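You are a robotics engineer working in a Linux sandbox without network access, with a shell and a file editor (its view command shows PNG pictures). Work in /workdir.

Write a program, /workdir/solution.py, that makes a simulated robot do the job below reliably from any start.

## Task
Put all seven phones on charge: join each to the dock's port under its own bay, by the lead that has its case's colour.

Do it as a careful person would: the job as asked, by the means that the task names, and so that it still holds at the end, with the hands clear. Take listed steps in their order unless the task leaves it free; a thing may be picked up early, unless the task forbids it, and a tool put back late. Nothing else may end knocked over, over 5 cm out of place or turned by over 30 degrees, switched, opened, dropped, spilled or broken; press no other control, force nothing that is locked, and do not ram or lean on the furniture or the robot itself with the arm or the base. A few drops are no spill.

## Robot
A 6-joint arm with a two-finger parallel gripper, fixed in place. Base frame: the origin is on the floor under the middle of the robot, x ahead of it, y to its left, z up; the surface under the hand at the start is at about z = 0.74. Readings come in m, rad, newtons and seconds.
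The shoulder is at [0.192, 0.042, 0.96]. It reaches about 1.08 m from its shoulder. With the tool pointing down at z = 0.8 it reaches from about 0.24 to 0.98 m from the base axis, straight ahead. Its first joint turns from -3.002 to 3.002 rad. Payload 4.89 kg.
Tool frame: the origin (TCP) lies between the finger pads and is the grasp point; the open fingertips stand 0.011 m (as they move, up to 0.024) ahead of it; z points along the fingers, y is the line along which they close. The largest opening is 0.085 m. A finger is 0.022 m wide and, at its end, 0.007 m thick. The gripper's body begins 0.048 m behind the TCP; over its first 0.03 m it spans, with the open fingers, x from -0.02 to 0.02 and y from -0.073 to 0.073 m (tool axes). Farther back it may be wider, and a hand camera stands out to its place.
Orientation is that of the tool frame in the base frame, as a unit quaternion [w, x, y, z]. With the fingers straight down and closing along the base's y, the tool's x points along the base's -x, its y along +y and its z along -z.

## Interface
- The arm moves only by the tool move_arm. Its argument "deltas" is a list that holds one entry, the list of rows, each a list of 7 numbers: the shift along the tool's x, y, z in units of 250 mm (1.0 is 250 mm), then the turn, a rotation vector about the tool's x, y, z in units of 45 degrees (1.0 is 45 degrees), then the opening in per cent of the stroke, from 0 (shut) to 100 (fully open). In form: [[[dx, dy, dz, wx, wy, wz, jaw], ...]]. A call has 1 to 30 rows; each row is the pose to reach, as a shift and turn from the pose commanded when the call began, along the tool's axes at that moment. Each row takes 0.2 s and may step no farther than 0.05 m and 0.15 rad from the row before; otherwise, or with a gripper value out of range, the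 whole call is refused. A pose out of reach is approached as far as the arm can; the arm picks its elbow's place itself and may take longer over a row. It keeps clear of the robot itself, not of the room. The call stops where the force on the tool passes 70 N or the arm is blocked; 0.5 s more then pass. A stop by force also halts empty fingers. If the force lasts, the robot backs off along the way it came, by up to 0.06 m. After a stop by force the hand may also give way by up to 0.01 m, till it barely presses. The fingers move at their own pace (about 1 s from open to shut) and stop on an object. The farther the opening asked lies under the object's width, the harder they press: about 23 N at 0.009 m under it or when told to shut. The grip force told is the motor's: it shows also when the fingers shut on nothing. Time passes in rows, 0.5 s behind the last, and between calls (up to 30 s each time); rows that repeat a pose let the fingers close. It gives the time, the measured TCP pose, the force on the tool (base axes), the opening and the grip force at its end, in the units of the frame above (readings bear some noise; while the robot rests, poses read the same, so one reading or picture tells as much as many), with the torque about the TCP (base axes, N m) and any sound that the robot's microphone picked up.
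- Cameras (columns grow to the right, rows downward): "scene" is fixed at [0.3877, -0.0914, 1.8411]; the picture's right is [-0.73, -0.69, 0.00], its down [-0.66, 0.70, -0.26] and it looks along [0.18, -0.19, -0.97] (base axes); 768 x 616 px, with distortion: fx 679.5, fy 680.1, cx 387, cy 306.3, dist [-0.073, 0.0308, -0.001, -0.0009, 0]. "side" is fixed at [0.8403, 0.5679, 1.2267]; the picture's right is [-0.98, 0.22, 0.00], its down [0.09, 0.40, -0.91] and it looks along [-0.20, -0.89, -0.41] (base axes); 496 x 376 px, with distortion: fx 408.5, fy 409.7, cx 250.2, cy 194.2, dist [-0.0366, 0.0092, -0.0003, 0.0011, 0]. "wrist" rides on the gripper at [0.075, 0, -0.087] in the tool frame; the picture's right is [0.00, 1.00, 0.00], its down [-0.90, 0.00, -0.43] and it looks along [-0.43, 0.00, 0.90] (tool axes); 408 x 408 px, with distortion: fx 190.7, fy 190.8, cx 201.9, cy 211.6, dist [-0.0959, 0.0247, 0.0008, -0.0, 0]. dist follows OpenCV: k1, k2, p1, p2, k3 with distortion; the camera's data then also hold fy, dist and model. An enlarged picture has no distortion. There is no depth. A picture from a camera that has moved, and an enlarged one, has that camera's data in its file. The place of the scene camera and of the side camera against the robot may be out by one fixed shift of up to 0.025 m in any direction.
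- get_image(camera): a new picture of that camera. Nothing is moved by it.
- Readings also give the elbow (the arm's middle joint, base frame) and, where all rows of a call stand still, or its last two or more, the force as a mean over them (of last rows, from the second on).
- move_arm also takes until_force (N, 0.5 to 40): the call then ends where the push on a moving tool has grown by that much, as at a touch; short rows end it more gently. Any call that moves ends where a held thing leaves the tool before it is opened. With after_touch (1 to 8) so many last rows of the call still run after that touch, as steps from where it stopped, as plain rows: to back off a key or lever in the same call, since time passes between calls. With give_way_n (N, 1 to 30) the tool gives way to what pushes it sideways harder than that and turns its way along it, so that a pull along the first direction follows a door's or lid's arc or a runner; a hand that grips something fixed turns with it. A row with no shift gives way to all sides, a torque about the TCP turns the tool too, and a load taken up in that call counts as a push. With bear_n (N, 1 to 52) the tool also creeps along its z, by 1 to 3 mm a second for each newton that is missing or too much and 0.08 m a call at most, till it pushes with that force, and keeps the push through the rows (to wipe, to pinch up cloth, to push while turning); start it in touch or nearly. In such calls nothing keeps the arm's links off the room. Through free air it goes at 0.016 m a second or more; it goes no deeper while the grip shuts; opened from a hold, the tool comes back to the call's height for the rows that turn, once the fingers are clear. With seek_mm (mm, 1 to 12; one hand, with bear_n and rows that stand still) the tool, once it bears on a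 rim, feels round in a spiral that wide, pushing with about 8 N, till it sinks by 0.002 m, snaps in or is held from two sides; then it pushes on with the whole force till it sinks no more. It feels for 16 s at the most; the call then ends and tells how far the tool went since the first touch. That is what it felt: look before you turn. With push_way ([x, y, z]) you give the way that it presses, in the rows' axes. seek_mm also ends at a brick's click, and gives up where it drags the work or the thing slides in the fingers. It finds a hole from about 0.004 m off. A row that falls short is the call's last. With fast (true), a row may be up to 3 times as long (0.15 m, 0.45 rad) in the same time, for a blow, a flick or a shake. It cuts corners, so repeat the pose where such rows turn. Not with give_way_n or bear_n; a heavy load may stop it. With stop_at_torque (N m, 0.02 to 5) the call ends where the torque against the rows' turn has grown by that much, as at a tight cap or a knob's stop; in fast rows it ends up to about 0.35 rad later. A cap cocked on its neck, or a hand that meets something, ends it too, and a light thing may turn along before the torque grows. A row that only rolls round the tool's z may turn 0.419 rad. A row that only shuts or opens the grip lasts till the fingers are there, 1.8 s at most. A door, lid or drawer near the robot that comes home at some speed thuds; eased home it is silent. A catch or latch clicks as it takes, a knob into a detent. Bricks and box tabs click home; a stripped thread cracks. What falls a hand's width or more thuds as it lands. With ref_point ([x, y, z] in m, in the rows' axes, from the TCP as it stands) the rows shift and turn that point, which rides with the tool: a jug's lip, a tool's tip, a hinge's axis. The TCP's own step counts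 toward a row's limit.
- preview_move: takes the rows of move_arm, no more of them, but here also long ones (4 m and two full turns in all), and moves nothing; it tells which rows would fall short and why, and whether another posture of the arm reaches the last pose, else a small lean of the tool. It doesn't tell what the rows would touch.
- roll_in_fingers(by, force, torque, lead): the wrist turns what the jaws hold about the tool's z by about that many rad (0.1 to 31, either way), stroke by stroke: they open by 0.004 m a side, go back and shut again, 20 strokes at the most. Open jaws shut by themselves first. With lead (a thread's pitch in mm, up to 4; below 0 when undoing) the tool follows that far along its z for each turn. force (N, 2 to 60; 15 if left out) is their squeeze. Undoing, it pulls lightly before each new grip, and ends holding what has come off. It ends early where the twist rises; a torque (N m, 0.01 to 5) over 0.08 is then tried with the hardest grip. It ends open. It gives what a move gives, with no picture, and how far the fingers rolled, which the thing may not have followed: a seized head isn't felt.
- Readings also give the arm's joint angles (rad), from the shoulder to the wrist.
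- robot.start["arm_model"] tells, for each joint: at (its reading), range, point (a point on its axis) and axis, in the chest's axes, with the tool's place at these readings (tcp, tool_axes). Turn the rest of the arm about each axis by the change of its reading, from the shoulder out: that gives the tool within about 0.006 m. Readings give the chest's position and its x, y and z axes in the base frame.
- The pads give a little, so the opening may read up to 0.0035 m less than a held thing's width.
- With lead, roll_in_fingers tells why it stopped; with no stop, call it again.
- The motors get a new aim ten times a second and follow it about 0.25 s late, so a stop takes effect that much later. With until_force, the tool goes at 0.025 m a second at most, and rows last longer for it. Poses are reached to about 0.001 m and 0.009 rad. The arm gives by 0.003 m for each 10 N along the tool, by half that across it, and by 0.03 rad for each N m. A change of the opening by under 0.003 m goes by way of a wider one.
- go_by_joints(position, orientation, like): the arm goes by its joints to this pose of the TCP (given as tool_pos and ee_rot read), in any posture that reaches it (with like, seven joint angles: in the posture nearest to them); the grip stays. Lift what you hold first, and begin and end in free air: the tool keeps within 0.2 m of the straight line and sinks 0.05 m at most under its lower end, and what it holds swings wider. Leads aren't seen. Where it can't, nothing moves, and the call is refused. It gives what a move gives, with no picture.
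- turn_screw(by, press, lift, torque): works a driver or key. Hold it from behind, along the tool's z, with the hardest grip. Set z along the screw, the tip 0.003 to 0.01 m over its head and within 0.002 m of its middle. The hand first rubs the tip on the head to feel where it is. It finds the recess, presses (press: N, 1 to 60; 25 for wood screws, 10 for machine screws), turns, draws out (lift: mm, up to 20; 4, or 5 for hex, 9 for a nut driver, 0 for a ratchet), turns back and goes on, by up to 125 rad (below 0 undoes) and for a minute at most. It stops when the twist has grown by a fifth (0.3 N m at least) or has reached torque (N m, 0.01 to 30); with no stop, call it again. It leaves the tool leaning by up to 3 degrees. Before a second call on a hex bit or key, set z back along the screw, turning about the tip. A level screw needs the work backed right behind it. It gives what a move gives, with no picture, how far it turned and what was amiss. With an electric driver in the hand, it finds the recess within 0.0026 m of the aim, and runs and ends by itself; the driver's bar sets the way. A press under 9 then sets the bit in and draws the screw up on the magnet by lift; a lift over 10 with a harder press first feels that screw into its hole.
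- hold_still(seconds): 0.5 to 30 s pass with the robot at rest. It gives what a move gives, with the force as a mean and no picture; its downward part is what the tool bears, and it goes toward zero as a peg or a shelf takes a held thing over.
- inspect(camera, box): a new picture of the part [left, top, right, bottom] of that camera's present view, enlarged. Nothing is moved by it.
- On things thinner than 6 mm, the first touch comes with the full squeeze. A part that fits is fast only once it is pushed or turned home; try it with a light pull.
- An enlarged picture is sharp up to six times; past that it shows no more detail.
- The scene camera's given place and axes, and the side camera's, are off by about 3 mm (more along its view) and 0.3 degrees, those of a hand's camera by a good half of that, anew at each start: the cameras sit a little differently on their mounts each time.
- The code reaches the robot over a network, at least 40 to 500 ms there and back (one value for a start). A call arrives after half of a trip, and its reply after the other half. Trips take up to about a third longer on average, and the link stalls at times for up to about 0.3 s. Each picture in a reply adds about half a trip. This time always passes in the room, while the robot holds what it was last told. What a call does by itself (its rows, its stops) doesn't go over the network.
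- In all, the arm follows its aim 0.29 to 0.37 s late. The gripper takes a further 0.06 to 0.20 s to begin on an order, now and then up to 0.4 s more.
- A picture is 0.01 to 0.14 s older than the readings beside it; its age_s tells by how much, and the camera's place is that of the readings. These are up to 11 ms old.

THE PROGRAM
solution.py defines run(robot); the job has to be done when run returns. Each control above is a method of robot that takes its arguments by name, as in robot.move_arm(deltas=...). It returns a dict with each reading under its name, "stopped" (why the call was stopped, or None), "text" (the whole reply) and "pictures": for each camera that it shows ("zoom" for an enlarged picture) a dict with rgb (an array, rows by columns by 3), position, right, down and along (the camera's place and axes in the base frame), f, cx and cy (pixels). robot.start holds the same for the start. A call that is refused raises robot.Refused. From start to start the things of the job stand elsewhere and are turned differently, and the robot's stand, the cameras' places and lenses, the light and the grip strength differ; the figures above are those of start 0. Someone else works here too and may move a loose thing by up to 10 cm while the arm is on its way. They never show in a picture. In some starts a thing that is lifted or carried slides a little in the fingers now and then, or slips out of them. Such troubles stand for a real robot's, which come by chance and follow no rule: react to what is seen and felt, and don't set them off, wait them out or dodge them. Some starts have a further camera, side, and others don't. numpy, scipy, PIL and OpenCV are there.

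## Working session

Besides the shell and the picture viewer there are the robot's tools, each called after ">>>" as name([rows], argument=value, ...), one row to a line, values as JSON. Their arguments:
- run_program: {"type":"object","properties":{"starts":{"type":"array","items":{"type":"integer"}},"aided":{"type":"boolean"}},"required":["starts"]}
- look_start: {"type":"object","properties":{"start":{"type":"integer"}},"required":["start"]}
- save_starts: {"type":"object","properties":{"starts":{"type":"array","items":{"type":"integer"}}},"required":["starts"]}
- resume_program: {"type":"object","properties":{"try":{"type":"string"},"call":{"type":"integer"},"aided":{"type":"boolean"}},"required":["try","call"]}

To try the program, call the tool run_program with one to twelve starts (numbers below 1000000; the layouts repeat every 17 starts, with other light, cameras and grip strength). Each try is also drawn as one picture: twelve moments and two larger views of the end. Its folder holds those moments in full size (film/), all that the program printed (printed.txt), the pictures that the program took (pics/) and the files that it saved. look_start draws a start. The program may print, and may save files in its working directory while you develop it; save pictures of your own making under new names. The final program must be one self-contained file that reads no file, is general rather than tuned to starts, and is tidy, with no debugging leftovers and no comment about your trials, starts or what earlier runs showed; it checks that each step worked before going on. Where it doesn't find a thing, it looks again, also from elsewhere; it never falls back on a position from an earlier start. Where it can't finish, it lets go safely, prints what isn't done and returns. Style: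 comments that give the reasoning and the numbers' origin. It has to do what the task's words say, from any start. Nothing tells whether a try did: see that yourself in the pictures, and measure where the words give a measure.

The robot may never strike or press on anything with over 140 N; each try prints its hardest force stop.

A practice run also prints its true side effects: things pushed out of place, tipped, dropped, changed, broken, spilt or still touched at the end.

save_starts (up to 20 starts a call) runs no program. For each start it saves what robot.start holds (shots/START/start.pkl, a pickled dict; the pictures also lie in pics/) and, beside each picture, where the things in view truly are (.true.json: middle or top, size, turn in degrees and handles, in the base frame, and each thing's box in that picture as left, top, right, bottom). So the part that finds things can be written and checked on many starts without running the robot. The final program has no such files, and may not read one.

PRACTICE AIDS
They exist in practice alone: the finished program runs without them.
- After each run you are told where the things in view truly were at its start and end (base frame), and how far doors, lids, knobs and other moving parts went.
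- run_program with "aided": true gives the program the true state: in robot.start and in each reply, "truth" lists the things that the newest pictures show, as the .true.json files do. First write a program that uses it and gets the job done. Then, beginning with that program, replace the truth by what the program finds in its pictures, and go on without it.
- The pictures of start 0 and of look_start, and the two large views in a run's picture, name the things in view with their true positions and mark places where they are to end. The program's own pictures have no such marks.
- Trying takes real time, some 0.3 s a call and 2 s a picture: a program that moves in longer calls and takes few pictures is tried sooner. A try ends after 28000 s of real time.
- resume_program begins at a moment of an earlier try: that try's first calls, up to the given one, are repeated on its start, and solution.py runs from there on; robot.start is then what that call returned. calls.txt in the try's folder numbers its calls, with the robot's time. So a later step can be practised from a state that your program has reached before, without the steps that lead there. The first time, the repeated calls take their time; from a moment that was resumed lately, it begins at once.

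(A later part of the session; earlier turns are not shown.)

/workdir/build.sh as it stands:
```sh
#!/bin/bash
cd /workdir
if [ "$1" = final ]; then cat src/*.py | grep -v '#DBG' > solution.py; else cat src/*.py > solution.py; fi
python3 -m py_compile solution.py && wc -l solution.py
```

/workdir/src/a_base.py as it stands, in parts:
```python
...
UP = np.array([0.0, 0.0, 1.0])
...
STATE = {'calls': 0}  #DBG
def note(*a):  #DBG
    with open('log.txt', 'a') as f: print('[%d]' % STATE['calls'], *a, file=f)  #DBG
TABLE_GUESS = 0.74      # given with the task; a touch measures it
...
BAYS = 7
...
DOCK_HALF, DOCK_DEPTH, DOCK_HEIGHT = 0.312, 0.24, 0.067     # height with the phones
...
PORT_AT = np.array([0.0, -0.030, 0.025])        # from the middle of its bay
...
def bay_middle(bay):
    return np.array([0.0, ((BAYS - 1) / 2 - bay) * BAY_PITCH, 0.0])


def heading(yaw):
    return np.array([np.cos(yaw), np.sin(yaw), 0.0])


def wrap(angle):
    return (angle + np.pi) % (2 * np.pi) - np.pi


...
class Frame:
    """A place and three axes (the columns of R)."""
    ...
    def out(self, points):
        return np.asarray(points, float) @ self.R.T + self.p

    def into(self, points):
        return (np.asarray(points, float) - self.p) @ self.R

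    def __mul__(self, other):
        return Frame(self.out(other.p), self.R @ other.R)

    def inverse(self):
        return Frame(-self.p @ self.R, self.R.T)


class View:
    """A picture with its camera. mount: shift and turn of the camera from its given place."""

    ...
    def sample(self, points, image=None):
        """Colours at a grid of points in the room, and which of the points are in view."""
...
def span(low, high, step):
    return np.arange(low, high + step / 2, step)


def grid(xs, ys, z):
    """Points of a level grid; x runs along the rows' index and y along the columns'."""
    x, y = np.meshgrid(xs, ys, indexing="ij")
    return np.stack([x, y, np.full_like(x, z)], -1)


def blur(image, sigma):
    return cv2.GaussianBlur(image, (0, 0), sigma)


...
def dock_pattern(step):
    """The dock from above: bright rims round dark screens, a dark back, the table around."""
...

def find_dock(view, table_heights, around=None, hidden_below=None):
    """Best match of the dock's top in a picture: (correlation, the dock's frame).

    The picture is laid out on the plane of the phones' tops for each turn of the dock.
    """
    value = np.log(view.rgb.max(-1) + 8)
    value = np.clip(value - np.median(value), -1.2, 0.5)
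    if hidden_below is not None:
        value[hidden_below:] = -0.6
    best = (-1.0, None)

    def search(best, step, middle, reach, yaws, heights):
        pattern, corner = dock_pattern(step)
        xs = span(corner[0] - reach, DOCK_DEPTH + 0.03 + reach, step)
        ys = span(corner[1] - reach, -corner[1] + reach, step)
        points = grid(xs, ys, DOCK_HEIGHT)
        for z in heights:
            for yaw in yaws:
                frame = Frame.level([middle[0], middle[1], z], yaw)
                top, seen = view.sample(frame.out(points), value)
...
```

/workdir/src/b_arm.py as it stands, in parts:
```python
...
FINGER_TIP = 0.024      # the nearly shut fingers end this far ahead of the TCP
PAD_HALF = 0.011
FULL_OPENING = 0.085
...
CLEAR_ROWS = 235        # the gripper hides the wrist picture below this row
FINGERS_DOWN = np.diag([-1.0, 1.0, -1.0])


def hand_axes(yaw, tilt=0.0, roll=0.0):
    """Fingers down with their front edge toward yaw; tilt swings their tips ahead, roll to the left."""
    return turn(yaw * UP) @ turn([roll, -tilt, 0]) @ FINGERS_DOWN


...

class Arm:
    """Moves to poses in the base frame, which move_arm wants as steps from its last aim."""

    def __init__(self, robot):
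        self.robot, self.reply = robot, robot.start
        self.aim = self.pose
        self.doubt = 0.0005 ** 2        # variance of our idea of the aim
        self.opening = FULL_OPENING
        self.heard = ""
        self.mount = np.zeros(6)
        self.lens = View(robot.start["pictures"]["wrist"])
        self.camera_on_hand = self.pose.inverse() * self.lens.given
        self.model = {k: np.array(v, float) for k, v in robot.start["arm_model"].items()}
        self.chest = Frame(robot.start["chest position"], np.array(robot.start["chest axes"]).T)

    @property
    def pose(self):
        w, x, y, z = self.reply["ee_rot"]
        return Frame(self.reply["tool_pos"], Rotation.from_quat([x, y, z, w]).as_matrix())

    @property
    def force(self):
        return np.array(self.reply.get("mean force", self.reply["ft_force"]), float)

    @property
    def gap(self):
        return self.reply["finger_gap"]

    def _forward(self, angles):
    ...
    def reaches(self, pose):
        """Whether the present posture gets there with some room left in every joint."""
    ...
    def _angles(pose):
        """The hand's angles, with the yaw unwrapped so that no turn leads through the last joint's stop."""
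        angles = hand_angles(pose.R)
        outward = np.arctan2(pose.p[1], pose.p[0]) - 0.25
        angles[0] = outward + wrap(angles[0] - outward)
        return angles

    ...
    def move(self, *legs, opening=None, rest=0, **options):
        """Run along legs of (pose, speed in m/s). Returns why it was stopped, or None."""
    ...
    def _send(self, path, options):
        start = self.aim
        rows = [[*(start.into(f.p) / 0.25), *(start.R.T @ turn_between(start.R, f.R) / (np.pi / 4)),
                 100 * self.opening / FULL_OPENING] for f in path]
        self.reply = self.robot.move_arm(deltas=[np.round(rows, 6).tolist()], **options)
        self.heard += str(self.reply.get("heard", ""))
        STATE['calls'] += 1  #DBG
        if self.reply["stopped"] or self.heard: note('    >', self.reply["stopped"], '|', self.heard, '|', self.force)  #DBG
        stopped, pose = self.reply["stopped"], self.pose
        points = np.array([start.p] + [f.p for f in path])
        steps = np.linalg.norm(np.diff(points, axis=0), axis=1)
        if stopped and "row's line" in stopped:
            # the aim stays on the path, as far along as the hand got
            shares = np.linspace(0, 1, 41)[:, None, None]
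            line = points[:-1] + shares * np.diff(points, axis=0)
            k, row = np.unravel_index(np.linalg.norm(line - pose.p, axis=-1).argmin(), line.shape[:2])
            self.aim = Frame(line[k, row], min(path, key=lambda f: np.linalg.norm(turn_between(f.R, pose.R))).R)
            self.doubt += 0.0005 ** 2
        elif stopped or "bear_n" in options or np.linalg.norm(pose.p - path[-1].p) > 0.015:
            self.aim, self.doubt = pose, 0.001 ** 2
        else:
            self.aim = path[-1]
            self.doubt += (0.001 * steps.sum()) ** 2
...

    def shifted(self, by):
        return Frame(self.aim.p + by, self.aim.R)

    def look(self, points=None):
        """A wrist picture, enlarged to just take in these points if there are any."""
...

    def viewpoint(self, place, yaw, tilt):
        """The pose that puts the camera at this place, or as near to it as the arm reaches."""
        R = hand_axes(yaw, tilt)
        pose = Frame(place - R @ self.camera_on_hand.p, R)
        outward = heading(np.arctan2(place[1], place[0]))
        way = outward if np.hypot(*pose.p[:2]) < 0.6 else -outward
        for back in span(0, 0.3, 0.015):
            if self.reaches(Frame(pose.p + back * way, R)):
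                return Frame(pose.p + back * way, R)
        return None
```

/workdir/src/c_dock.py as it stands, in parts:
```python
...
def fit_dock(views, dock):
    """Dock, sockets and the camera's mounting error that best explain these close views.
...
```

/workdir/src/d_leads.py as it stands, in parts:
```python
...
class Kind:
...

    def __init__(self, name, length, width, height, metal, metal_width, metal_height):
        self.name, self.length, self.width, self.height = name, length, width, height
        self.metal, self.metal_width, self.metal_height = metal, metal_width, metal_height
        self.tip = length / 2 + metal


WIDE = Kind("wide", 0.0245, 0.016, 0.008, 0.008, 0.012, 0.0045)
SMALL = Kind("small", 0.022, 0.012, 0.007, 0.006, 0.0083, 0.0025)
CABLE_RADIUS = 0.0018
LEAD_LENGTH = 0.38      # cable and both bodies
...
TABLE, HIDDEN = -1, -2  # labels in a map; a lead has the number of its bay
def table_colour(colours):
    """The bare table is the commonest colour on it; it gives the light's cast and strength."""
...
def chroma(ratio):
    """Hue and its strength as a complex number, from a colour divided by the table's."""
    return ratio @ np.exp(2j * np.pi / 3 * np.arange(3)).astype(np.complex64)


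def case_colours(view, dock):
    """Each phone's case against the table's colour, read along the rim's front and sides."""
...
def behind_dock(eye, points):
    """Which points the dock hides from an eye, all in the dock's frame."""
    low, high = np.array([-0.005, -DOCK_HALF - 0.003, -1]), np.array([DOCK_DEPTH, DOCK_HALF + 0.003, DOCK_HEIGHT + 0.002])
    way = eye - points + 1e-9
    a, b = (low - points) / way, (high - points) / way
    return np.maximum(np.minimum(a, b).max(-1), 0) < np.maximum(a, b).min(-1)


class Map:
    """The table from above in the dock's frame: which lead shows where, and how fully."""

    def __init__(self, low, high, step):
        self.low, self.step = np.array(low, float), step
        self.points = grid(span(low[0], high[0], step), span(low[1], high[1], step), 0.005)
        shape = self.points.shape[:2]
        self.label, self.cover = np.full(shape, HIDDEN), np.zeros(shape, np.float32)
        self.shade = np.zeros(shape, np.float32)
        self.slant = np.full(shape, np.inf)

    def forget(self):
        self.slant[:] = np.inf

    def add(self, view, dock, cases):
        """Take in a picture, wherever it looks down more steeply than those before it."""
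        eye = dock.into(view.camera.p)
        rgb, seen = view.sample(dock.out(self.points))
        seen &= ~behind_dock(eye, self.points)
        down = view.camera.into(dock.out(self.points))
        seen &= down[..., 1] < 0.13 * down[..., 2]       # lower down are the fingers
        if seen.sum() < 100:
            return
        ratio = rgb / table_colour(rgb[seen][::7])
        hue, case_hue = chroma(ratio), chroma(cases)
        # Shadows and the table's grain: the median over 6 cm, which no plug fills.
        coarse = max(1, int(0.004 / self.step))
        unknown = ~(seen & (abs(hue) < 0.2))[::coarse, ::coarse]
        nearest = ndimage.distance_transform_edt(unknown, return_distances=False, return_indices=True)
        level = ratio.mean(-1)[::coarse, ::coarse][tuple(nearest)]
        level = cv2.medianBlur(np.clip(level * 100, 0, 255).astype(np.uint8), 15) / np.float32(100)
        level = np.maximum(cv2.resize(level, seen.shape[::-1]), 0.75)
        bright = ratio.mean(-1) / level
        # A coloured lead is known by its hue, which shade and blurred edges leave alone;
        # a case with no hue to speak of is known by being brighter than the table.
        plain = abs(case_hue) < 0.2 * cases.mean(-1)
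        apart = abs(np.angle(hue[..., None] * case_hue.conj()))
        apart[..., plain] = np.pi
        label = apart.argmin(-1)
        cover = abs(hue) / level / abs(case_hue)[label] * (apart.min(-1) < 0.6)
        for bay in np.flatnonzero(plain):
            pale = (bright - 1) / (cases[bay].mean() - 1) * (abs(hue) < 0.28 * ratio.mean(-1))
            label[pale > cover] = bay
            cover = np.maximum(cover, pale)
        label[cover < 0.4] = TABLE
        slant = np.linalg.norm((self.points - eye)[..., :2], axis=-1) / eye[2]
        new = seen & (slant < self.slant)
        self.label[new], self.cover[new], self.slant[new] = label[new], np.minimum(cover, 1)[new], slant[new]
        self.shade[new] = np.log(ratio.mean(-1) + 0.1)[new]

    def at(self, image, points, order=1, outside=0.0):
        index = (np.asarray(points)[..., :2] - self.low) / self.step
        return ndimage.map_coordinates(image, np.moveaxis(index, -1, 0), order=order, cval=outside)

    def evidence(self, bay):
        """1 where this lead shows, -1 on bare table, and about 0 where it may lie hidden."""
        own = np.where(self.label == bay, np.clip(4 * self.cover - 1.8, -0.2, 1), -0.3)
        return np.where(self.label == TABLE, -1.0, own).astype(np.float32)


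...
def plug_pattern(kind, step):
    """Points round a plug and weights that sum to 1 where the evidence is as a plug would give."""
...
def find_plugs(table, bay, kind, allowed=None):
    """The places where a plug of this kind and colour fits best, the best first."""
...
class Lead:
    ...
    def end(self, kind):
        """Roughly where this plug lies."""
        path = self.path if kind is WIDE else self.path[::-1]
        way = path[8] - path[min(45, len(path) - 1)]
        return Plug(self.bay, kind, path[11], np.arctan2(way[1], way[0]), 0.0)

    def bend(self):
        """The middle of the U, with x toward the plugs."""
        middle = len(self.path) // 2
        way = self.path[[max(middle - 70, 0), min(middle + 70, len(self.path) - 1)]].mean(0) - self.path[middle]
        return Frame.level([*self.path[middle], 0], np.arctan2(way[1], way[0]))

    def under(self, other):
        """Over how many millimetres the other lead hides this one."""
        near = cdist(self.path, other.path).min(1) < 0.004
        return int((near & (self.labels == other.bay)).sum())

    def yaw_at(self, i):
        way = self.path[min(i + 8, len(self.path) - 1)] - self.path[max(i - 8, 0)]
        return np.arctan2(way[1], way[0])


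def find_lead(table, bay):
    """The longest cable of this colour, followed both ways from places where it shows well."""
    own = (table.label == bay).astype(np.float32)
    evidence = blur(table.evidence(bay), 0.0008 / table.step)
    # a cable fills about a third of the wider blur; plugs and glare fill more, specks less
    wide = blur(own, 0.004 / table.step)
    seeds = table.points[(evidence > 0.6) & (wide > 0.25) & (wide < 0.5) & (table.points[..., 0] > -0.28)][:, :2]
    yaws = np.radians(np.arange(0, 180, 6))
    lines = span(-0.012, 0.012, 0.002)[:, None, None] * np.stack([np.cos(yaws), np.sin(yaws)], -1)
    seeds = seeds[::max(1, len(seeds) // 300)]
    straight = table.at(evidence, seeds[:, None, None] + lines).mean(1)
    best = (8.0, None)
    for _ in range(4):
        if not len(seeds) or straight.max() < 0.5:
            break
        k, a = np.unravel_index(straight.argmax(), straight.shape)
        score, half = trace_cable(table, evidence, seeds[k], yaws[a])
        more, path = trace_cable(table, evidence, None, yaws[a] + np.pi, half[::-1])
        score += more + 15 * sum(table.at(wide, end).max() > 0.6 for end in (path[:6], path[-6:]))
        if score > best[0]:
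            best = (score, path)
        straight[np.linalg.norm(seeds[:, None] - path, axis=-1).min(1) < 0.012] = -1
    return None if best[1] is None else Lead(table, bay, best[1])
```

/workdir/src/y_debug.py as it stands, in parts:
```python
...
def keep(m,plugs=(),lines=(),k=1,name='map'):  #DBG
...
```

```bash
cd /workdir && cp -r src src_old && python3 - <<'E'
import re
def sub(fn, a, b):
    s=open(fn).read(); assert s.count(a)==1,(fn,a,s.count(a)); open(fn,'w').write(s.replace(a,b))

# ---- a_base
sub('src/a_base.py','''def find_dock(view, table_heights, around=None, hidden_below=None):''','''def find_dock(view, around=None, hidden_below=None):''')
s=open('src/a_base.py').read()
i=s.index('    best = (-1.0, None)\n\n    def search')
s=s[:i]+'''
    def search(step, middle, reach, yaws):
        pattern, corner = dock_pattern(step)
        xs = span(corner[0] - reach, DOCK_DEPTH + 0.03 + reach, step)
        ys = span(corner[1] - reach, -corner[1] + reach, step)
        points = grid(xs, ys, DOCK_HEIGHT)
        best = (-1.0, Frame.level(middle, yaws[0]))
        for yaw in yaws:
            frame = Frame.level(middle, yaw)
            top, seen = view.sample(frame.out(points), value)
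            top[~seen] = -0.3
            match = cv2.matchTemplate(blur(top, 0.8), pattern, cv2.TM_CCOEFF_NORMED)
            # the ports face the robot, with room for the leads between its stand and them
            match[middle @ heading(yaw) + xs[:len(match)] - corner[0] < 0.42] = -1
            i, j = np.unravel_index(match.argmax(), match.shape)
            if match[i, j] > best[0]:
                best = (float(match[i, j]), Frame.level(frame.out(np.array([xs[i], ys[j], 0.0]) - corner), yaw))
        return best

    if around is None:
        rough = search(0.008, TABLE_GUESS * UP, 1.0, np.radians(np.arange(-180, 180, 4)))[1]
    else:
        rough = search(0.006, around.p, 0.2, around.yaw + np.radians(span(-21, 21, 3)))[1]
    return search(0.003, rough.p, 0.03, rough.yaw + np.radians(span(-4, 4, 0.5)))
'''
open('src/a_base.py','w').write(s)

# ---- b_arm
sub('src/b_arm.py','''FINGERS_DOWN = np.diag([-1.0, 1.0, -1.0])
''','''FINGERS_DOWN = np.diag([-1.0, 1.0, -1.0])
OUT_OF_REACH = "out of reach"
''')
sub('src/b_arm.py','''class Arm:
''','''def tip_height(tilt):
    """Height of the TCP when the fingertips touch the table."""
    return FINGER_TIP * np.cos(tilt) + PAD_HALF * np.sin(tilt)


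def wrist_turn(place, yaw):
    """About how far from its middle the last joint stands; the arm's plane passes 0.13 m off its axis."""
    return wrap(yaw - np.arctan2(place[1], place[0]) + 0.25)


class Arm:
''')
sub('src/b_arm.py','''        outward = np.arctan2(pose.p[1], pose.p[0]) - 0.25
        angles[0] = outward + wrap(angles[0] - outward)
''','''        angles[0] = np.arctan2(pose.p[1], pose.p[0]) - 0.25 + wrist_turn(pose.p, angles[0])
''')
sub('src/b_arm.py','''        STATE['calls'] += 1  #DBG
        if self.reply["stopped"] or self.heard: note('    >', self.reply["stopped"], '|', self.heard, '|', self.force)  #DBG
        stopped, pose = self.reply["stopped"], self.pose
''','''        stopped, pose = self.reply["stopped"], self.pose
        if not stopped and OUT_OF_REACH in self.reply["text"]:
            stopped = OUT_OF_REACH
        STATE['calls'] += 1  #DBG
        if (stopped and 'as was asked' not in stopped) or self.heard not in ('', 'snap'): note('    >', stopped, '|', self.heard, '|', self.force, [l for l in self.reply['text'].split('\\n') if OUT_OF_REACH in l])  #DBG
''')
sub('src/b_arm.py','''    def shifted(self, by):
        return Frame(self.aim.p + by, self.aim.R)
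''','''    def go_by_joints(self, pose):
        """For where a straight line leaves the arm's reach. Returns why it failed, or None."""
        x, y, z, w = Rotation.from_matrix(pose.R).as_quat()
        STATE['calls'] += 1; note('    > by joints')  #DBG
        try:
            self.reply = self.robot.go_by_joints(position=pose.p.tolist(), orientation=[w, x, y, z],
                                                 like=list(self.reply["joint angles"]))
        except self.robot.Refused:
            return OUT_OF_REACH
        self.aim, self.doubt = self.pose, 0.001 ** 2
        return self.reply["stopped"]
''')
sub('src/b_arm.py','''    def __mul__''','''    def __mul__''') if False else None
sub('src/a_base.py','''    def inverse(self):
        return Frame(-self.p @ self.R, self.R.T)
''','''    def inverse(self):
        return Frame(-self.p @ self.R, self.R.T)

    def shifted(self, by):
        return Frame(self.p + by, self.R)
''')
s=open('src/b_arm.py').read()
i=s.index('    def viewpoint(')
s=s[:i]+'''    def nearest(self, pose):
        """This pose, moved toward or away from the base as far as it takes to reach it; or None."""
        outward = heading(np.arctan2(pose.p[1], pose.p[0]))
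        way = outward if np.hypot(*pose.p[:2]) < 0.6 else -outward
        return next(filter(self.reaches, (pose.shifted(by * way) for by in span(0, 0.3, 0.015))), None)

    def viewpoint(self, place, yaw, tilt):
        """The pose that puts the camera at this place, or as near to it as the arm reaches."""
        R = hand_axes(yaw, tilt)
        return self.nearest(Frame(place - R @ self.camera_on_hand.p, R))
'''
open('src/b_arm.py','w').write(s)

# ---- d_leads
s=open('src/d_leads.py').read()
i=s.index('class Map:'); j=s.index('    def at(self, image')
s=s[:i]+'''class Map:
    """A level plane in the dock's frame, seen from above: which lead shows where, and how fully."""

    def __init__(self, low, high, step, height=0.005):
        self.low, self.step = np.array(low[:2], float), step
        self.points = grid(span(low[0], high[0], step), span(low[1], high[1], step), height)
        shape = self.points.shape[:2]
        self.label, self.cover = np.full(shape, HIDDEN), np.zeros(shape, np.float32)
        self.shade = np.zeros(shape, np.float32)

    def add(self, view, dock, cases, edge, band=(-np.inf, np.inf)):
        """Take in what a picture shows of this band of y. edge is the x of the table's edge."""
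        part = np.s_[:, slice(*np.searchsorted(self.points[0, :, 1], band))]
        points = self.points[part]
        rgb, seen = view.sample(dock.out(points))
        seen &= ~behind_dock(dock.into(view.camera.p), points)
        down = view.camera.into(dock.out(points))
        seen &= down[..., 1] < 0.13 * down[..., 2]       # lower down are the fingers
        on_table = seen & (points[..., 0] > edge)
        if on_table.sum() < 100:
            return
        ratio = rgb / table_colour(rgb[on_table][::7])
        hue, case_hue = chroma(ratio), chroma(cases)
        # Shadows and the table's grain: the median over 6 cm, which no plug fills.
        coarse = max(1, int(0.004 / self.step))
        unknown = ~(seen & (abs(hue) < 0.2))[::coarse, ::coarse]
        nearest = ndimage.distance_transform_edt(unknown, return_distances=False, return_indices=True)
        level = ratio.mean(-1)[::coarse, ::coarse][tuple(nearest)]
        level = cv2.medianBlur(np.clip(level * 100, 0, 255).astype(np.uint8), 15) / np.float32(100)
        level = np.maximum(cv2.resize(level, seen.shape[::-1]), 0.75)
        bright = ratio.mean(-1) / level
        # A coloured lead is known by its hue, which shade and blurred edges leave alone;
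        # a case with no hue to speak of is known by being brighter than the table.
        plain = abs(case_hue) < 0.2 * cases.mean(-1)
        apart = abs(np.angle(hue[..., None] * case_hue.conj()))
        apart[..., plain] = np.pi
        label = apart.argmin(-1)
        # whatever fills a 3 cm square is glare or the floor, not a lead
        square = np.ones((int(0.015 / self.step) * 2 + 1,) * 2, np.uint8)

        def narrow(amount):
            return cv2.morphologyEx(np.maximum(amount * seen, 0).astype(np.float32), cv2.MORPH_TOPHAT, square)

        cover = narrow(abs(hue) / level) / abs(case_hue)[label] * (apart.min(-1) < 0.6)
        for bay in np.flatnonzero(plain):
            pale = narrow(bright - 1) / (cases[bay].mean() - 1) * (abs(hue) < 0.28 * ratio.mean(-1))
            label[pale > cover] = bay
            cover = np.maximum(cover, pale)
        label[cover < 0.4] = TABLE
        # the table's rounded edge shines just like a pale cable
        label[(label >= 0) & plain[label] & (abs(points[..., 0] - edge) < 0.004)] = HIDDEN
        self.label[part][seen], self.cover[part][seen] = label[seen], np.minimum(cover, 1)[seen]
        self.shade[part][seen] = np.log(ratio.mean(-1) + 0.1)[seen]

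    def front_edge(self):
        """The x of the table's edge: the sharpest change of shade that runs all along the dock."""
        xs, shade = self.points[:, 0, 0], blur(self.shade, 1)
        seen = ndimage.binary_erosion(self.label != HIDDEN, iterations=3)
        change = np.ma.median(np.ma.array(abs(np.gradient(shade, axis=0)), mask=~seen), axis=1).filled(0)
        return xs[(change * (xs < -0.2) * (seen.sum(1) > 100)).argmax()]

'''+s[j:]
s=s.replace('''def find_lead(table, bay):''','''def find_lead(table, bay, edge):''')
s=s.replace('(table.points[..., 0] > -0.28)]','(table.points[..., 0] > edge + 0.02)]')
s=s.replace('''    def bend(self):
        """The middle of the U, with x toward the plugs."""
        middle = len(self.path) // 2
        way = self.path[[max(middle - 70, 0), min(middle + 70, len(self.path) - 1)]].mean(0) - self.path[middle]
        return Frame.level([*self.path[middle], 0], np.arctan2(way[1], way[0]))

''','''    @property
    def sides(self):
        """The range of y that it takes up."""
        return self.path[:, 1].min(), self.path[:, 1].max()

''')
s+='''

def stands_out(top, bay, kind, mouth):
    """By how much a plug at this opening falls short of being home; None if there is no plug.

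    top is a map of the plane of the plug's upper face. Only the body's back half is matched,
    since the dock may hide its front.
    """
    points, weights = plug_pattern(kind, 0.0005)
    back = points[:, 0] < 0.003
    offsets = grid(span(-0.012, 0.003, 0.0002), span(-0.002, 0.002, 0.0004), 0)[..., :2]
    places = mouth[:2] - [kind.length / 2, 0] + offsets[:, :, None] + points[back]
    scores = top.at(blur(top.evidence(bay), 0.0005 / top.step), places) @ weights[back] / abs(weights[back]).sum()
    best = np.unravel_index(scores.argmax(), scores.shape)
    note('  seat', bay, kind.name, round(scores.max(), 2), offsets[best] * 1000)  #DBG
    return -offsets[best][0] if scores.max() > 0.55 else None
'''
open('src/d_leads.py','w').write(s)
E
cat > src/e_job.py <<'E'


# ---------------------------------------------------------------- the job

FAST, CARRY, FEEL = 0.22, 0.10, 0.025   # m/s; until_force allows no more than the last
TRAVEL = 0.135          # TCP above the table: fingertips 4 cm over the phones and seated leads
GRIP_TILT = np.radians(5)               # keeps the gripper's body off the dock's front
PINCH_OPENING = 0.013   # round a cable, and narrow enough to fit into the bend
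SPARE_OPENING = 0.009   # round a plug
MAP_LOW, MAP_HIGH = (-0.36, -0.76), (0.10, 0.48)
HANG_X = -0.047         # a lead laid down from here has its plugs some 7 cm before the dock
LANE_RIGHT, LANE_LEFT = 0.065, 0.060    # a laid-out lead with room for the fingers, from its middle
PARKING = (-0.66, 0.39)                 # the table runs on past both ends of the dock
HOME = 0.002            # a plug that stands out by more hasn't snapped in


def lane(bay):
    """y of the middle of a lead that lies ready for this bay: between its port and its socket."""
    return bay_middle(bay)[1] + PORT_AT[1] + 0.012


class Job:
    """Works from left to right, one bay at a time.

    A seated lead can't be moved, and its loop would pin down whatever lay under it. So each bay's
    lane is cleared first, its lead is laid out straight in it, and only then plugged in.
    """

    def __init__(self, robot):
        self.arm = Arm(robot)
        self.dock = self.sockets = self.cases = None
        self.edge = MAP_LOW[0]
        self.map = Map(MAP_LOW, MAP_HIGH, 0.001)
        self.leads = {}                             # the loose leads, by bay
        self.seated = [{} for _ in range(BAYS)]     # how far each plug in an opening stands out
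        self.bad_grips = []                         # where the fingers have missed a cable

    # ---- getting about

    def travel(self, pose, opening=None):
        """Go to a pose by way of the travelling height. Returns whether the hand got there."""
        arm = self.arm

        def raised(frame):
            return frame.shifted(max(0.0, self.dock.p[2] + TRAVEL - frame.p[2]) * UP)

        legs = [(leg, FAST) for leg in (raised(arm.aim), raised(pose), pose)]
        stopped = arm.move(*legs, opening=opening)
        if stopped == OUT_OF_REACH and arm.aim.p[2] > self.dock.p[2] + TRAVEL - 0.01:
            # the joints' way may sink 5 cm under its lower end
            stopped = (arm.move((arm.aim.shifted(0.05 * UP), FAST)) not in (None, OUT_OF_REACH)
                       or arm.go_by_joints(raised(pose).shifted(0.05 * UP)) or arm.move((pose, FAST)))
        return not stopped

    def go_look(self, place, yaw, tilt, points=None, opening=None):
        """A picture from a place and toward a heading, of these points; all in the dock's frame."""
        pose = self.arm.viewpoint(self.dock.out(place), self.dock.yaw + yaw, tilt)
        if pose is None or not self.travel(pose, opening):
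            return None
        return self.arm.look(None if points is None else self.dock.out(points))

    def descend(self, pose, opening):
        """Feel down to a pose, from above all that stands here. Returns whether nothing was in the way."""
        if not self.travel(Frame([*pose.p[:2], self.dock.p[2] + TRAVEL - 0.035], pose.R), opening):
            return False
        self.arm.move((pose.shifted(0.010 * UP), FEEL), (pose.shifted(-0.002 * UP), 0.008), until_force=3)
        note('  down', pose.R.T @ (self.arm.pose.p - pose.p) * 1000)  #DBG
        return self.arm.pose.p[2] < pose.p[2] + 0.002       # a cable under a finger is 3.6 mm

    def let_go(self, opening):
        """Open just enough, and rise clear of what was held."""
        self.arm.move(opening=opening, rest=3)
        self.arm.move((self.arm.aim.shifted(0.02 * UP - 0.003 * self.dock.R[:, 0]), 0.04))

    def hand_fits(self, tips, yaw, opening):
        """Whether the hand, with its tips on the table here, stays off the dock and the seated plugs.

        The fingers' linkage widens upward: by 13 mm a side at the ports' height, 31 mm at the sockets'.
        """
        parts = [(grid([0.0], span(-DOCK_HALF, DOCK_HALF, 0.005), 0), 0.036),
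                 (grid(span(0, DOCK_DEPTH, 0.005), [-DOCK_HALF - 0.02, DOCK_HALF + 0.02], 0), 0.036)]
        for bay, plugs in enumerate(self.seated):
            parts += [(grid(span(-0.05, 0, 0.005), [self.mouth(bay, kind)[1]], 0),
                       kind.width / 2 + (0.013 if kind is WIDE else 0.031)) for kind in plugs]
        hand = Frame.level([*tips[:2], 0], yaw)
        return not any((abs(hand.into(points)[..., :2]) < [0.02, opening / 2 + side]).all(-1).any()
                       for points, side in parts)

    # ---- the dock

    def dock_guesses(self):
        """Where the fixed cameras put the dock (the arm may hide it), then places around the hand."""
        start = self.arm.robot.start
        for camera in ("scene", "side"):
            if camera in start["pictures"]:
                yield find_dock(View(start["pictures"][camera]))[1]
        bearing = np.arctan2(start["tool_pos"][1], start["tool_pos"][0])
        for by in (0, -0.6, 0.6, -1.2, 1.2):
            yield Frame.level(0.65 * heading(bearing + by) + TABLE_GUESS * UP, bearing + by)

    def locate_dock(self):
        """Find the dock with the wrist camera, the second time from right in front of it."""
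        for self.dock in self.dock_guesses():
            for again in (False, True):
                view = self.go_look([-0.10, 0, 0.38], 0, 0)
                if view is None:
                    break
                score, self.dock = find_dock(view, self.dock if again else None, CLEAR_ROWS + 10)
                note('dock', round(score, 2), self.dock.p * 1000, round(np.degrees(self.dock.yaw), 1))  #DBG
                if score < 0.5:     # the dock scores over 0.7, other things under 0.45
                    break
            else:
                self.cases = case_colours(view, self.dock)
                return True
        return False

    def touch_table(self):
        """Measure the table's height with the fingertips, on a bare spot."""
        arm, table = self.arm, self.map
        room = ndimage.distance_transform_edt(table.label == TABLE) * table.step
        x, y = table.points[..., 0], table.points[..., 1]
        room[(x < -0.2) | (x > -0.06)] = 0
        best = (np.minimum(room, 0.035) - 0.01 * abs(y)).argmax()
        spot = self.dock.out(table.points.reshape(-1, 3)[best] * [1, 1, 0])
        pose = Frame(spot + tip_height(GRIP_TILT) * UP, hand_axes(self.dock.yaw, GRIP_TILT))
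        touched = (self.travel(pose.shifted(0.03 * UP), WIDE.width)
                   and arm.move((pose.shifted(-0.02 * UP), 0.008), until_force=3))
        if touched:
            self.dock.p[2] = arm.pose.p[2] - tip_height(GRIP_TILT)
        note('table', self.dock.p[2] * 1000, room.ravel()[best], 'edge', self.edge)  #DBG
        return bool(touched)

    def measure_dock(self, aside):
        """Find ports and sockets to a few tenths of a millimetre, in five close views of the front."""
        views = []
        for y, yaw, tilt in [(-0.235, 0.5, 0.55), (-0.15, -0.5, 0.35), (-0.015, 0.0, 0.8),
                             (0.12, 0.55, 0.35), (0.205, -0.5, 0.55)]:
            sight = hand_axes(yaw + aside, tilt + 0.42)[:, 2]     # the camera looks 0.42 rad past the fingers
            views.append(self.go_look([0, y, 0.04] - 0.22 * sight, yaw + aside, tilt,
                                      [[0, y + a, b] for a in (-0.085, 0.085) for b in (0.01, 0.07)], FULL_OPENING))
        fit = fit_dock([view for view in views if view], self.dock)
        if fit:
            self.dock, self.arm.mount, self.sockets = fit
        note('dock', self.dock.p * 1000, np.degrees(self.dock.yaw))  #DBG
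        return bool(fit)

    def learn_dock(self):
        for aside in (0.0, 0.2, -0.2):
            if self.locate_dock():
                self.photograph(-0.15, 0.15)
                self.edge = self.map.front_edge()
                if self.touch_table() and self.measure_dock(aside):
                    return True
        return False

    def mouth(self, bay, kind):
        return bay_middle(bay) + PORT_AT if kind is WIDE else self.sockets[bay]

    def check(self, bay):
        """See from straight above which plugs sit in this bay's openings, and how deep."""
        middle = bay_middle(bay) + [-0.025, PORT_AT[1] / 2, 0]
        view = self.go_look(middle + 0.24 * UP, 0, GRIP_TILT, middle + grid([-0.05, 0.03], [-0.045, 0.045], 0.05))
        for kind in (WIDE, SMALL) if view else ():
            mouth = self.mouth(bay, kind)
            top = Map(mouth - [0.07, 0.03, 0], mouth + [0, 0.03, 0], 0.0003, mouth[2] + kind.height / 2)
            top.add(view, self.dock, self.cases, self.edge)
            self.seated[bay][kind] = stands_out(top, bay, kind, mouth)
            if self.seated[bay][kind] is None:
                del self.seated[bay][kind]

    def home(self, bay, kinds=(WIDE, SMALL)):
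        return all(self.seated[bay].get(kind, np.inf) < HOME for kind in kinds)

    # ---- knowing where the leads are

    def photograph(self, low, high, x=-0.14):
        """Renew the map between these values of y, in strips of at most 0.32 m."""
        borders = np.linspace(low, high, int(np.ceil((high - low) / 0.32)) + 1)
        strips = list(zip(borders[:-1], borders[1:]))
        if self.dock.into(self.arm.aim.p)[1] > (low + high) / 2:
            strips.reverse()
        for y in np.mean(strips, axis=1):
            band = np.array([y - 0.161, y + 0.161])
            view = self.go_look([x, y, 0.38], 0, -0.12, grid([-0.34, 0.03], band, 0))
            if view:
                self.map.add(view, self.dock, self.cases, self.edge, band)

    def survey(self, *ranges, x=-0.14):
        """Look at these ranges of y, or at the whole table, and trace the leads there anew."""
        ranges = [np.clip([low - 0.05, high + 0.05], MAP_LOW[1], MAP_HIGH[1])
                  for low, high in ranges or [(MAP_LOW[1], MAP_HIGH[1])]]
        if np.ptp(ranges) <= 0.32 * len(ranges):
            ranges = [(np.min(ranges), np.max(ranges))]
        for low, high in ranges:
            self.photograph(low, high, x)
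        for bay in range(BAYS):
            lead = self.leads.pop(bay, None)
            if self.seated[bay]:
                continue
            if not lead or any(lead.sides[1] > low - 0.1 and lead.sides[0] < high + 0.1 for low, high in ranges):
                lead = find_lead(self.map, bay, self.edge)
            if lead:
                self.leads[bay] = lead
        keep(self.map, [l.end(k) for l in self.leads.values() for k in (WIDE, SMALL)], [l.path for l in self.leads.values()])  #DBG

    def close_up(self, place, yaw, tilt):
        """A fine map of the 12 cm round a place, seen from above it with the hand turned to yaw."""
        place = np.array([*place[:2], 0.0])
        view = self.go_look(place + 0.2 * UP, yaw, tilt, place + grid([-0.06, 0.06], [-0.06, 0.06], 0))
        near = Map(place - 0.06, place + 0.06, 0.0004)
        if view:
            near.add(view, self.dock, self.cases, self.edge)
        return near

    def in_lane(self, y, lead):
        """The other loose leads that would lie under this one or its fingers, were it laid out at y."""
        return [other for other in self.leads.values() if other is not lead
                and ((other.path[:, 1] > y - LANE_RIGHT) & (other.path[:, 1] < y + LANE_LEFT)
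                     & (other.path[:, 0] > -0.27)).any()]

    def on_top(self, lead):
        return [other for other in self.leads.values()
                if other is not lead and lead.under(other) > max(1, other.under(lead))]

    def ready(self, lead):
        """Whether it lies so that short, straight moves seat it and its loop stays in its lane."""
        wide, small, y = lead.end(WIDE).frame, lead.end(SMALL).frame, lane(lead.bay)
        return (lead.whole and y - 0.06 < lead.sides[0] and lead.sides[1] < y + 0.06
                and 0.032 < small.p[1] - wide.p[1] < 0.095
                and all(-0.13 < plug.p[0] < -0.04 and abs(plug.yaw) < 0.55 for plug in (wide, small)))

    # ---- moving a whole lead

    def grips(self, lead):
        """Hand poses that take this cable alone, the nearest to its middle first: (index, pose)."""
        table, middle, costs = self.map, len(lead.path) // 2, {}
        shown = (table.label >= 0) & (abs(table.points[..., :2] - lead.path[middle]).max(-1) < 0.13)
        things, own = table.points[shown], table.label[shown] == lead.bay
        for i in range(middle % 3, len(lead.path), 3):
            if abs(i - middle) <= min(100, middle - 10):
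                x, y, _ = Frame.level([*lead.centred(i), 0], lead.yaw_at(i)).into(things).T
                # square millimetres of anything but this piece of cable under or between the fingers
                crowd = ((abs(x) < PAD_HALF + 0.001) & (abs(y) < 0.016) & ~(own & (abs(y) < 0.006))).sum()
                missed = sum(np.linalg.norm(lead.path[i] - place) < 0.02 for place in self.bad_grips)
                costs[i] = abs(i - middle) + 3 * crowd + 60 * missed
        for i in sorted(costs, key=costs.get):
            place = np.array([*lead.centred(i), tip_height(0)])
            if not self.hand_fits(place, lead.yaw_at(i), PINCH_OPENING):
                continue
            # Either way round grips alike; take the one that keeps the wrist off its stop,
            # both here and laid down, when the cable runs from right to left through the fingers.
            for half_turn in sorted((0, np.pi), key=lambda half_turn: max(
                    abs(wrist_turn(self.dock.out(place), self.dock.yaw + yaw + half_turn))
                    for yaw in (lead.yaw_at(i), np.pi / 2))):
                if self.arm.reaches(self.dock * Frame(place, hand_axes(lead.yaw_at(i) + half_turn))):
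                    yield i, half_turn

    def pinch(self, lead, i, yaw):
        """Take the cable at this point of its path. Returns whether just one cable is held."""
        arm, across = self.arm, heading(yaw + np.pi / 2)[:2]
        near = self.close_up(lead.path[i], yaw, 0)
        shifts = span(-0.012, 0.012, 0.0004)[:, None] * across
        fits = near.at(blur(near.evidence(lead.bay), 2.5), lead.path[i - 10:i + 11] + shifts[:, None]).mean(1)
        note('  cable', i - len(lead.path) // 2, fits.max().round(2), shifts[fits.argmax()] * 1000)  #DBG
        if fits.max() < 0.1:
            return False
        grip = Frame([*(lead.centred(i) + shifts[fits.argmax()]), tip_height(0)], hand_axes(yaw))
        if not self.descend(self.dock * grip, PINCH_OPENING):
            return False
        arm.move(opening=0, rest=3)
        note('  pinch', arm.gap)  #DBG
        return 0.001 < arm.gap < 0.005

    def laying_path(self, y, hang, yaw):
        """From hanging with its tips at the table to lying flat: the hand swings round the tips.

        A lead laid on this quarter circle stays straight, and its plugs tip over onto their flat sides.
        """
        # past the dock's ends there is room to keep farther from the table's edge
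        x = HANG_X + (0.035 if abs(y) > DOCK_HALF + 0.09 else 0)
        run = min(hang, x - self.edge - 0.02)
        return [self.dock * Frame([x - run * np.cos(a), y, tip_height(0) + 0.003 + hang * np.sin(a)], hand_axes(yaw))
                for a in np.radians(span(STATE['release'], 90, (90 - STATE['release']) / 12))[::-1]]

    def places_for(self, lead, bay):
        """Where this lead may be laid while that bay is worked on, the best first."""
        if lead.bay == bay:
            return [lane(bay)]
        waiting = [b for b in range(BAYS) if not self.seated[b] and b != lead.bay]

        def covers(y, b):
            return -LANE_RIGHT - 0.045 < y - lane(b) < LANE_LEFT + 0.045

        def cost(y):
            """About how many further moves this place would cause."""
            return (sum(0.6 + (other.bay < lead.bay) for other in self.in_lane(y, lead))
                    + any(covers(y, b) for b in waiting if b < lead.bay) + 0.5 * abs(y - lane(lead.bay)))

        taken = [bay] + [b for b in range(BAYS) if self.seated[b]]
        return sorted((y for y in span(*PARKING, 0.01) if not any(covers(y, b) for b in taken)), key=cost)

    def relay(self, lead, bay):
        """Lift a lead by its bend and lay it down pointing at the dock, wide plug on the right."""
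        arm, dock = self.arm, self.dock
        i, half_turn = next(self.grips(lead), (None, None))
        if i is None:
            return self.survey()
        # the longer side hangs lowest; the metal adds 8 mm
        hang = (max(i, len(lead.path) - i) if lead.whole else 1000 * LEAD_LENGTH - min(i, len(lead.path) - i))
        hang = 0.001 * hang + 0.007
        clear = 0.03 * UP
        for y in self.places_for(lead, bay):
            laying = self.laying_path(y, hang, np.pi / 2 + half_turn)
            if arm.reaches(laying[0].shifted(clear)) and arm.reaches(laying[-1]):
                break
        note('RELAY', lead.bay, 'for', bay, 'from', lead.path[i] * 1000, 'to', round(y * 1000), 'under', [o.bay for o in self.on_top(lead)], len(lead.path), half_turn > 0)  #DBG
        if not self.pinch(lead, i, lead.yaw_at(i) + half_turn):
            self.bad_grips.append(lead.path[i])
            self.let_go(PINCH_OPENING)
            return self.survey()
        # Rising on an arc toward the plugs peels the lead off the table without dragging it
        # through the others; the arc ends well short of the dock.
        start, ends = arm.aim, lead.path[[0, -1]].mean(0)
        over = dock.out([min(ends[0], -0.10), ends[1], tip_height(0) + hang])
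        top = arm.nearest(Frame(over + clear, start.R)) or start.shifted(hang * UP + clear)
        way = top.p - start.p
        arc = [start.shifted(way * [1 - np.cos(a), 1 - np.cos(a), np.sin(a)]) for a in np.radians(span(4, 90, 8.6))]
        before = laying[0].shifted(clear - 0.05 * dock.R[:, 0])
        stopped = (arm.move((arc[0], 0.04), *[(pose, CARRY) for pose in arc[1:]])
                   or arm.move((before, CARRY), (laying[0].shifted(clear), 0.07), rest=3)
                   or arm.move(*[(pose, 0.07) for pose in laying]))
        if stopped and arm.gap > 0.001:
            self.lower()
        self.let_go(PINCH_OPENING)
        if stopped:
            return self.survey()
        self.survey((y - 0.05, y + 0.05), lead.sides)
        if lead.bay in self.leads:  #DBG
            l = self.leads[lead.bay]  #DBG
            note('  laid', *[(np.r_[(l.end(k).frame.p[:2] - [0, y]) * 1000, np.degrees(l.end(k).frame.yaw)]).round() for k in (WIDE, SMALL)], len(l.path), ((np.array(l.sides) - y) * 1000).round())  #DBG

    def lower(self):
        """Bring what is held down to the free table, so that it needn't be dropped."""
        arm = self.arm
        place = self.dock.into(arm.aim.p)
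        place = self.dock.out([np.clip(place[0] - place[2], self.edge + 0.03, -0.09), place[1], 0.045])
        arm.move((Frame(place, arm.aim.R), FEEL), until_force=5)

    def lay_out(self, bay, afresh):
        """Get this bay's lead lying ready in a clear lane. Returns the lead, or None."""
        moved = [0] * BAYS
        for _ in range(12):
            for x in (-0.14, -0.05, -0.22):     # something may hide it from one side
                if bay not in self.leads:
                    self.survey(x=x)
            lead = self.leads.get(bay)
            if lead is None or moved[bay] > 4:
                return None
            needed = self.in_lane(lane(bay), lead)
            if not needed and self.ready(lead) and (moved[bay] or not afresh):
                return lead
            needed = needed or [lead]
            for one in needed:
                needed += [other for other in self.on_top(one) if other not in needed]
            one = min(needed, key=lambda one: 2 * len(self.on_top(one)) + moved[one.bay] + 0.5 * (one is lead))
            moved[one.bay] += 1
            self.relay(one, bay)
        return None

    # ---- one plug

    def find_plug(self, guess):
        """The plug near this place, if it lies flat and the fingers have room; else None."""
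        kind = guess.kind
        near = self.close_up(guess.frame.p, np.clip(guess.frame.yaw, -0.5, 0.5), GRIP_TILT)
        allowed = np.linalg.norm((near.points - guess.frame.p)[..., :2], axis=-1) < 0.04
        for plug in find_plugs(near, guess.bay, kind, allowed):
            there = np.linalg.norm((near.points - plug.frame.p)[..., :2], axis=-1) < 0.006
            rivals = find_plugs(near, guess.bay, SMALL if kind is WIDE else WIDE, there)
            side = kind.width / 2 + span(0.002, 0.013, 0.001)
            landing = plug.frame.out(grid(kind.grip + span(-0.012, 0.012, 0.001), np.r_[side, -side], 0))
            crowd = (near.at(near.label, landing, order=0) >= 0).mean()
            note('  plug', round(plug.score, 2), [round(r.score, 2) for r in rivals], plug.frame.p[:2] * 1000, round(np.degrees(plug.frame.yaw)), round(crowd, 3))  #DBG
            # a flat plug scores about 0.9; a cable across a finger's place fills 7 % of it
            if (plug.score > max([0.76] + [rival.score for rival in rivals]) and crowd < 0.03
                    and abs(wrap(plug.frame.yaw)) < 1.2
                    and self.hand_fits(plug.frame.out([kind.grip, 0, 0]), plug.frame.yaw, kind.width + SPARE_OPENING)):
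                return plug
        return None

    def grasp(self, bay, kind, frame):
        """Take the plug whose body is at this frame. Returns that frame in the tool's, or None."""
        arm, plug = self.arm, self.dock * frame
        seat = self.dock * self.plug_at(bay, kind, kind.metal + 0.005)
        for tilt in GRIP_TILT + np.radians([0, 5, 10, 15]):      # leaning outward adds reach
            tips = np.array([kind.grip - FINGER_TIP * np.sin(tilt), 0, tip_height(tilt) - kind.height / 2])
            grip = Frame(tips, hand_axes(0, tilt))
            if all(arm.reaches(pose) for pose in (plug * grip, seat * grip, (seat * grip).shifted(0.08 * UP))):
                break
        if not self.descend(plug * grip, kind.width + SPARE_OPENING):
            return None
        arm.move(opening=0, rest=4)
        note('  grip', arm.gap, round(np.degrees(tilt)))  #DBG
        if abs(arm.gap - kind.width) > 0.0015:
            return None
        # the fingers centre and align the plug between them
        return Frame(arm.pose.into(plug.p) * [1, 0, 1], grip.R.T)

    def plug_at(self, bay, kind, depth):
        """A plug's frame when its tip is this deep in its opening."""
        return Frame.level(self.mouth(bay, kind) + [depth - kind.tip, 0, 0], 0)

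    def insert(self, bay, kind, held):
        """Bring the held plug to its opening and push it home. Returns whether it went in."""
        arm, inward = self.arm, self.dock.R[:, 0]

        def at(depth):
            return self.dock * self.plug_at(bay, kind, depth) * held.inverse()

        def went_in():
            note('  push', self.dock.R.T @ (arm.pose.p - at(0).p) * 1000, self.dock.R.T @ arm.force, arm.heard, arm.gap)  #DBG
            return "snap" in arm.heard or (arm.pose.p - at(0).p) @ inward > kind.metal - 0.001

        ahead = at(-0.02)
        way = (ahead.p - arm.aim.p) * [1, 1, 0]
        # up first, so that the cable lifts off instead of sweeping the other plug round
        if arm.move((arm.aim.shifted(0.01 * UP), 0.03), (ahead.shifted(0.004 * UP - 0.6 * way), 0.06),
                    (ahead, 0.05), (at(-0.008), 0.01)) or arm.gap < kind.width - 0.003:
            return False
        arm.move((at(kind.metal + 0.005), 0.005), until_force=14)       # it snaps in at about 10 N
        if went_in():
            return True
        self.look_in_hand()  #DBG
        arm.move(rest=3, bear_n=16, seek_mm=4, push_way=(arm.aim.R.T @ inward).tolist())
        return went_in()

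    def look_in_hand(self):  #DBG
        return self.arm.look(self.arm.pose.out(grid([-0.036, 0.022], [-0.02, 0.02], 0.02)))  #DBG

    def put_back(self, kind, held, place):
        """Draw the held plug straight back from the dock and set it down at this place."""
        arm = self.arm
        lying = self.dock * Frame.level([place[0], place[1], kind.height / 2], 0) * held.inverse()
        back = np.clip((arm.aim.p - lying.p) @ self.dock.R[:, 0], 0, 0.025)
        arm.move((arm.aim.shifted(-back * self.dock.R[:, 0]), 0.01))
        arm.move((lying.shifted(0.012 * UP), FEEL), (lying, 0.008), until_force=5)

    def plug_in(self, guess):
        """Seat the plug that lies about here. Returns whether it is seen to be home."""
        bay, kind = guess.bay, guess.kind
        for _ in range(2):
            note('PLUG', bay, kind.name, guess.frame.p[:2] * 1000)  #DBG
            plug = self.find_plug(guess)
            if plug is None:
                return False
            held = self.grasp(bay, kind, plug.frame)
            if held and not self.insert(bay, kind, held) and self.arm.gap > 0.002:
                self.put_back(kind, held, plug.frame.p)
            self.let_go(kind.width + SPARE_OPENING)
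            if held:
                self.check(bay)
                if kind in self.seated[bay]:
                    break
        return self.home(bay, [kind])

    def unplug(self, bay):
        """Undo a half-done bay; the small plug goes first, as it stands in the hand's way to the wide one."""
        for kind, aside in ((SMALL, 0.03), (WIDE, -0.03)):
            if kind in self.seated[bay] and (kind is SMALL or SMALL not in self.seated[bay]):
                note('UNPLUG', bay, kind.name)  #DBG
                held = self.grasp(bay, kind, self.plug_at(bay, kind, kind.metal - self.seated[bay][kind]))
                if held:
                    self.put_back(kind, held, [-0.085, lane(bay) + aside])
                self.let_go(kind.width + SPARE_OPENING)
                self.check(bay)

    # ---- all of it

    def charge(self, bay):
        """Connect one phone, starting over from a freshly laid lead if a step goes wrong."""
        for attempt in range(4):
            if self.home(bay):
                self.leads.pop(bay, None)
                return
            self.unplug(bay)
            if self.seated[bay]:
                continue
            if attempt or bay not in self.leads:
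                self.survey()
            lead = self.lay_out(bay, afresh=attempt > 0)
            if lead is None:
                return
            if self.plug_in(lead.end(WIDE)):
                self.plug_in(lead.end(SMALL))

    def run(self):
        """Returns what isn't done."""
        if not self.learn_dock():
            return ["the dock wasn't found, so no phone is connected"]
        for _ in range(3):
            self.survey()
            for bay in range(BAYS):
                self.charge(bay)
            # later work may have pulled an earlier plug
            note('FINAL')  #DBG
            for bay in reversed(range(BAYS)):
                self.check(bay)
            if all(self.home(bay) for bay in range(BAYS)):
                break
        return [f"phone {bay + 1} from the left isn't connected" for bay in range(BAYS) if not self.home(bay)]

    def withdraw(self):
        arm = self.arm
        if arm.opening == 0:
            self.lower()
            self.let_go(arm.gap + SPARE_OPENING)
        arm.move((arm.aim.shifted(max(0.0, TABLE_GUESS + 0.25 - arm.aim.p[2]) * UP), CARRY))


def run(robot):
    job = Job(robot)
    import time; t0 = time.time(); STATE['release'] = [0, 12][int(robot.start['tool_pos'][2] * 1e4) % 2]; note('release', STATE['release'])  #DBG
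    try:
        undone = job.run()
    except robot.Refused as refusal:
        undone = [f"the robot refused a move ({refusal}), and the job is unfinished"]
    job.withdraw()
    print("Not done: " + "; ".join(undone) if undone else "All seven phones are connected.")
    print(round(time.time() - t0), round(time.process_time()), STATE)  #DBG
E
python3 - <<'E'
def sub(fn, a, b):
    s=open(fn).read(); assert s.count(a)==1,(fn,a,s.count(a)); open(fn,'w').write(s.replace(a,b))
f='/workdir/src/d_leads.py'
sub(f,'''    def __init__(self, name, length, width, height, metal, metal_width, metal_height):
        self.name, self.length, self.width, self.height = name, length, width, height
        self.metal, self.metal_width, self.metal_height = metal, metal_width, metal_height
        self.tip = length / 2 + metal
''','''    def __init__(self, name, length, width, height, metal, metal_width):
        self.name, self.length, self.width, self.height = name, length, width, height
        self.metal, self.metal_width = metal, metal_width
        self.tip = length / 2 + metal
        self.grip = length / 2 - 0.0055 - PAD_HALF      # the fingers stay 5.5 mm short of the dock
''')
sub(f,'0.008, 0.012, 0.0045)','0.008, 0.012)')
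sub(f,'0.006, 0.0083, 0.0025)','0.006, 0.0083)')
sub(f,'''        return np.arctan2(way[1], way[0])


def find_lead''','''        return np.arctan2(way[1], way[0])

    def centred(self, i):
        """The middle of the curved piece that the finger pads would cover at this point."""
        return (self.path[i] + self.path[[max(i - 11, 0), min(i + 11, len(self.path) - 1)]].mean(0)) / 2


def find_lead''')
E
./build.sh && python3 -m pyflakes solution.py 2>/dev/null | head
```

```text
1286 solution.py
```

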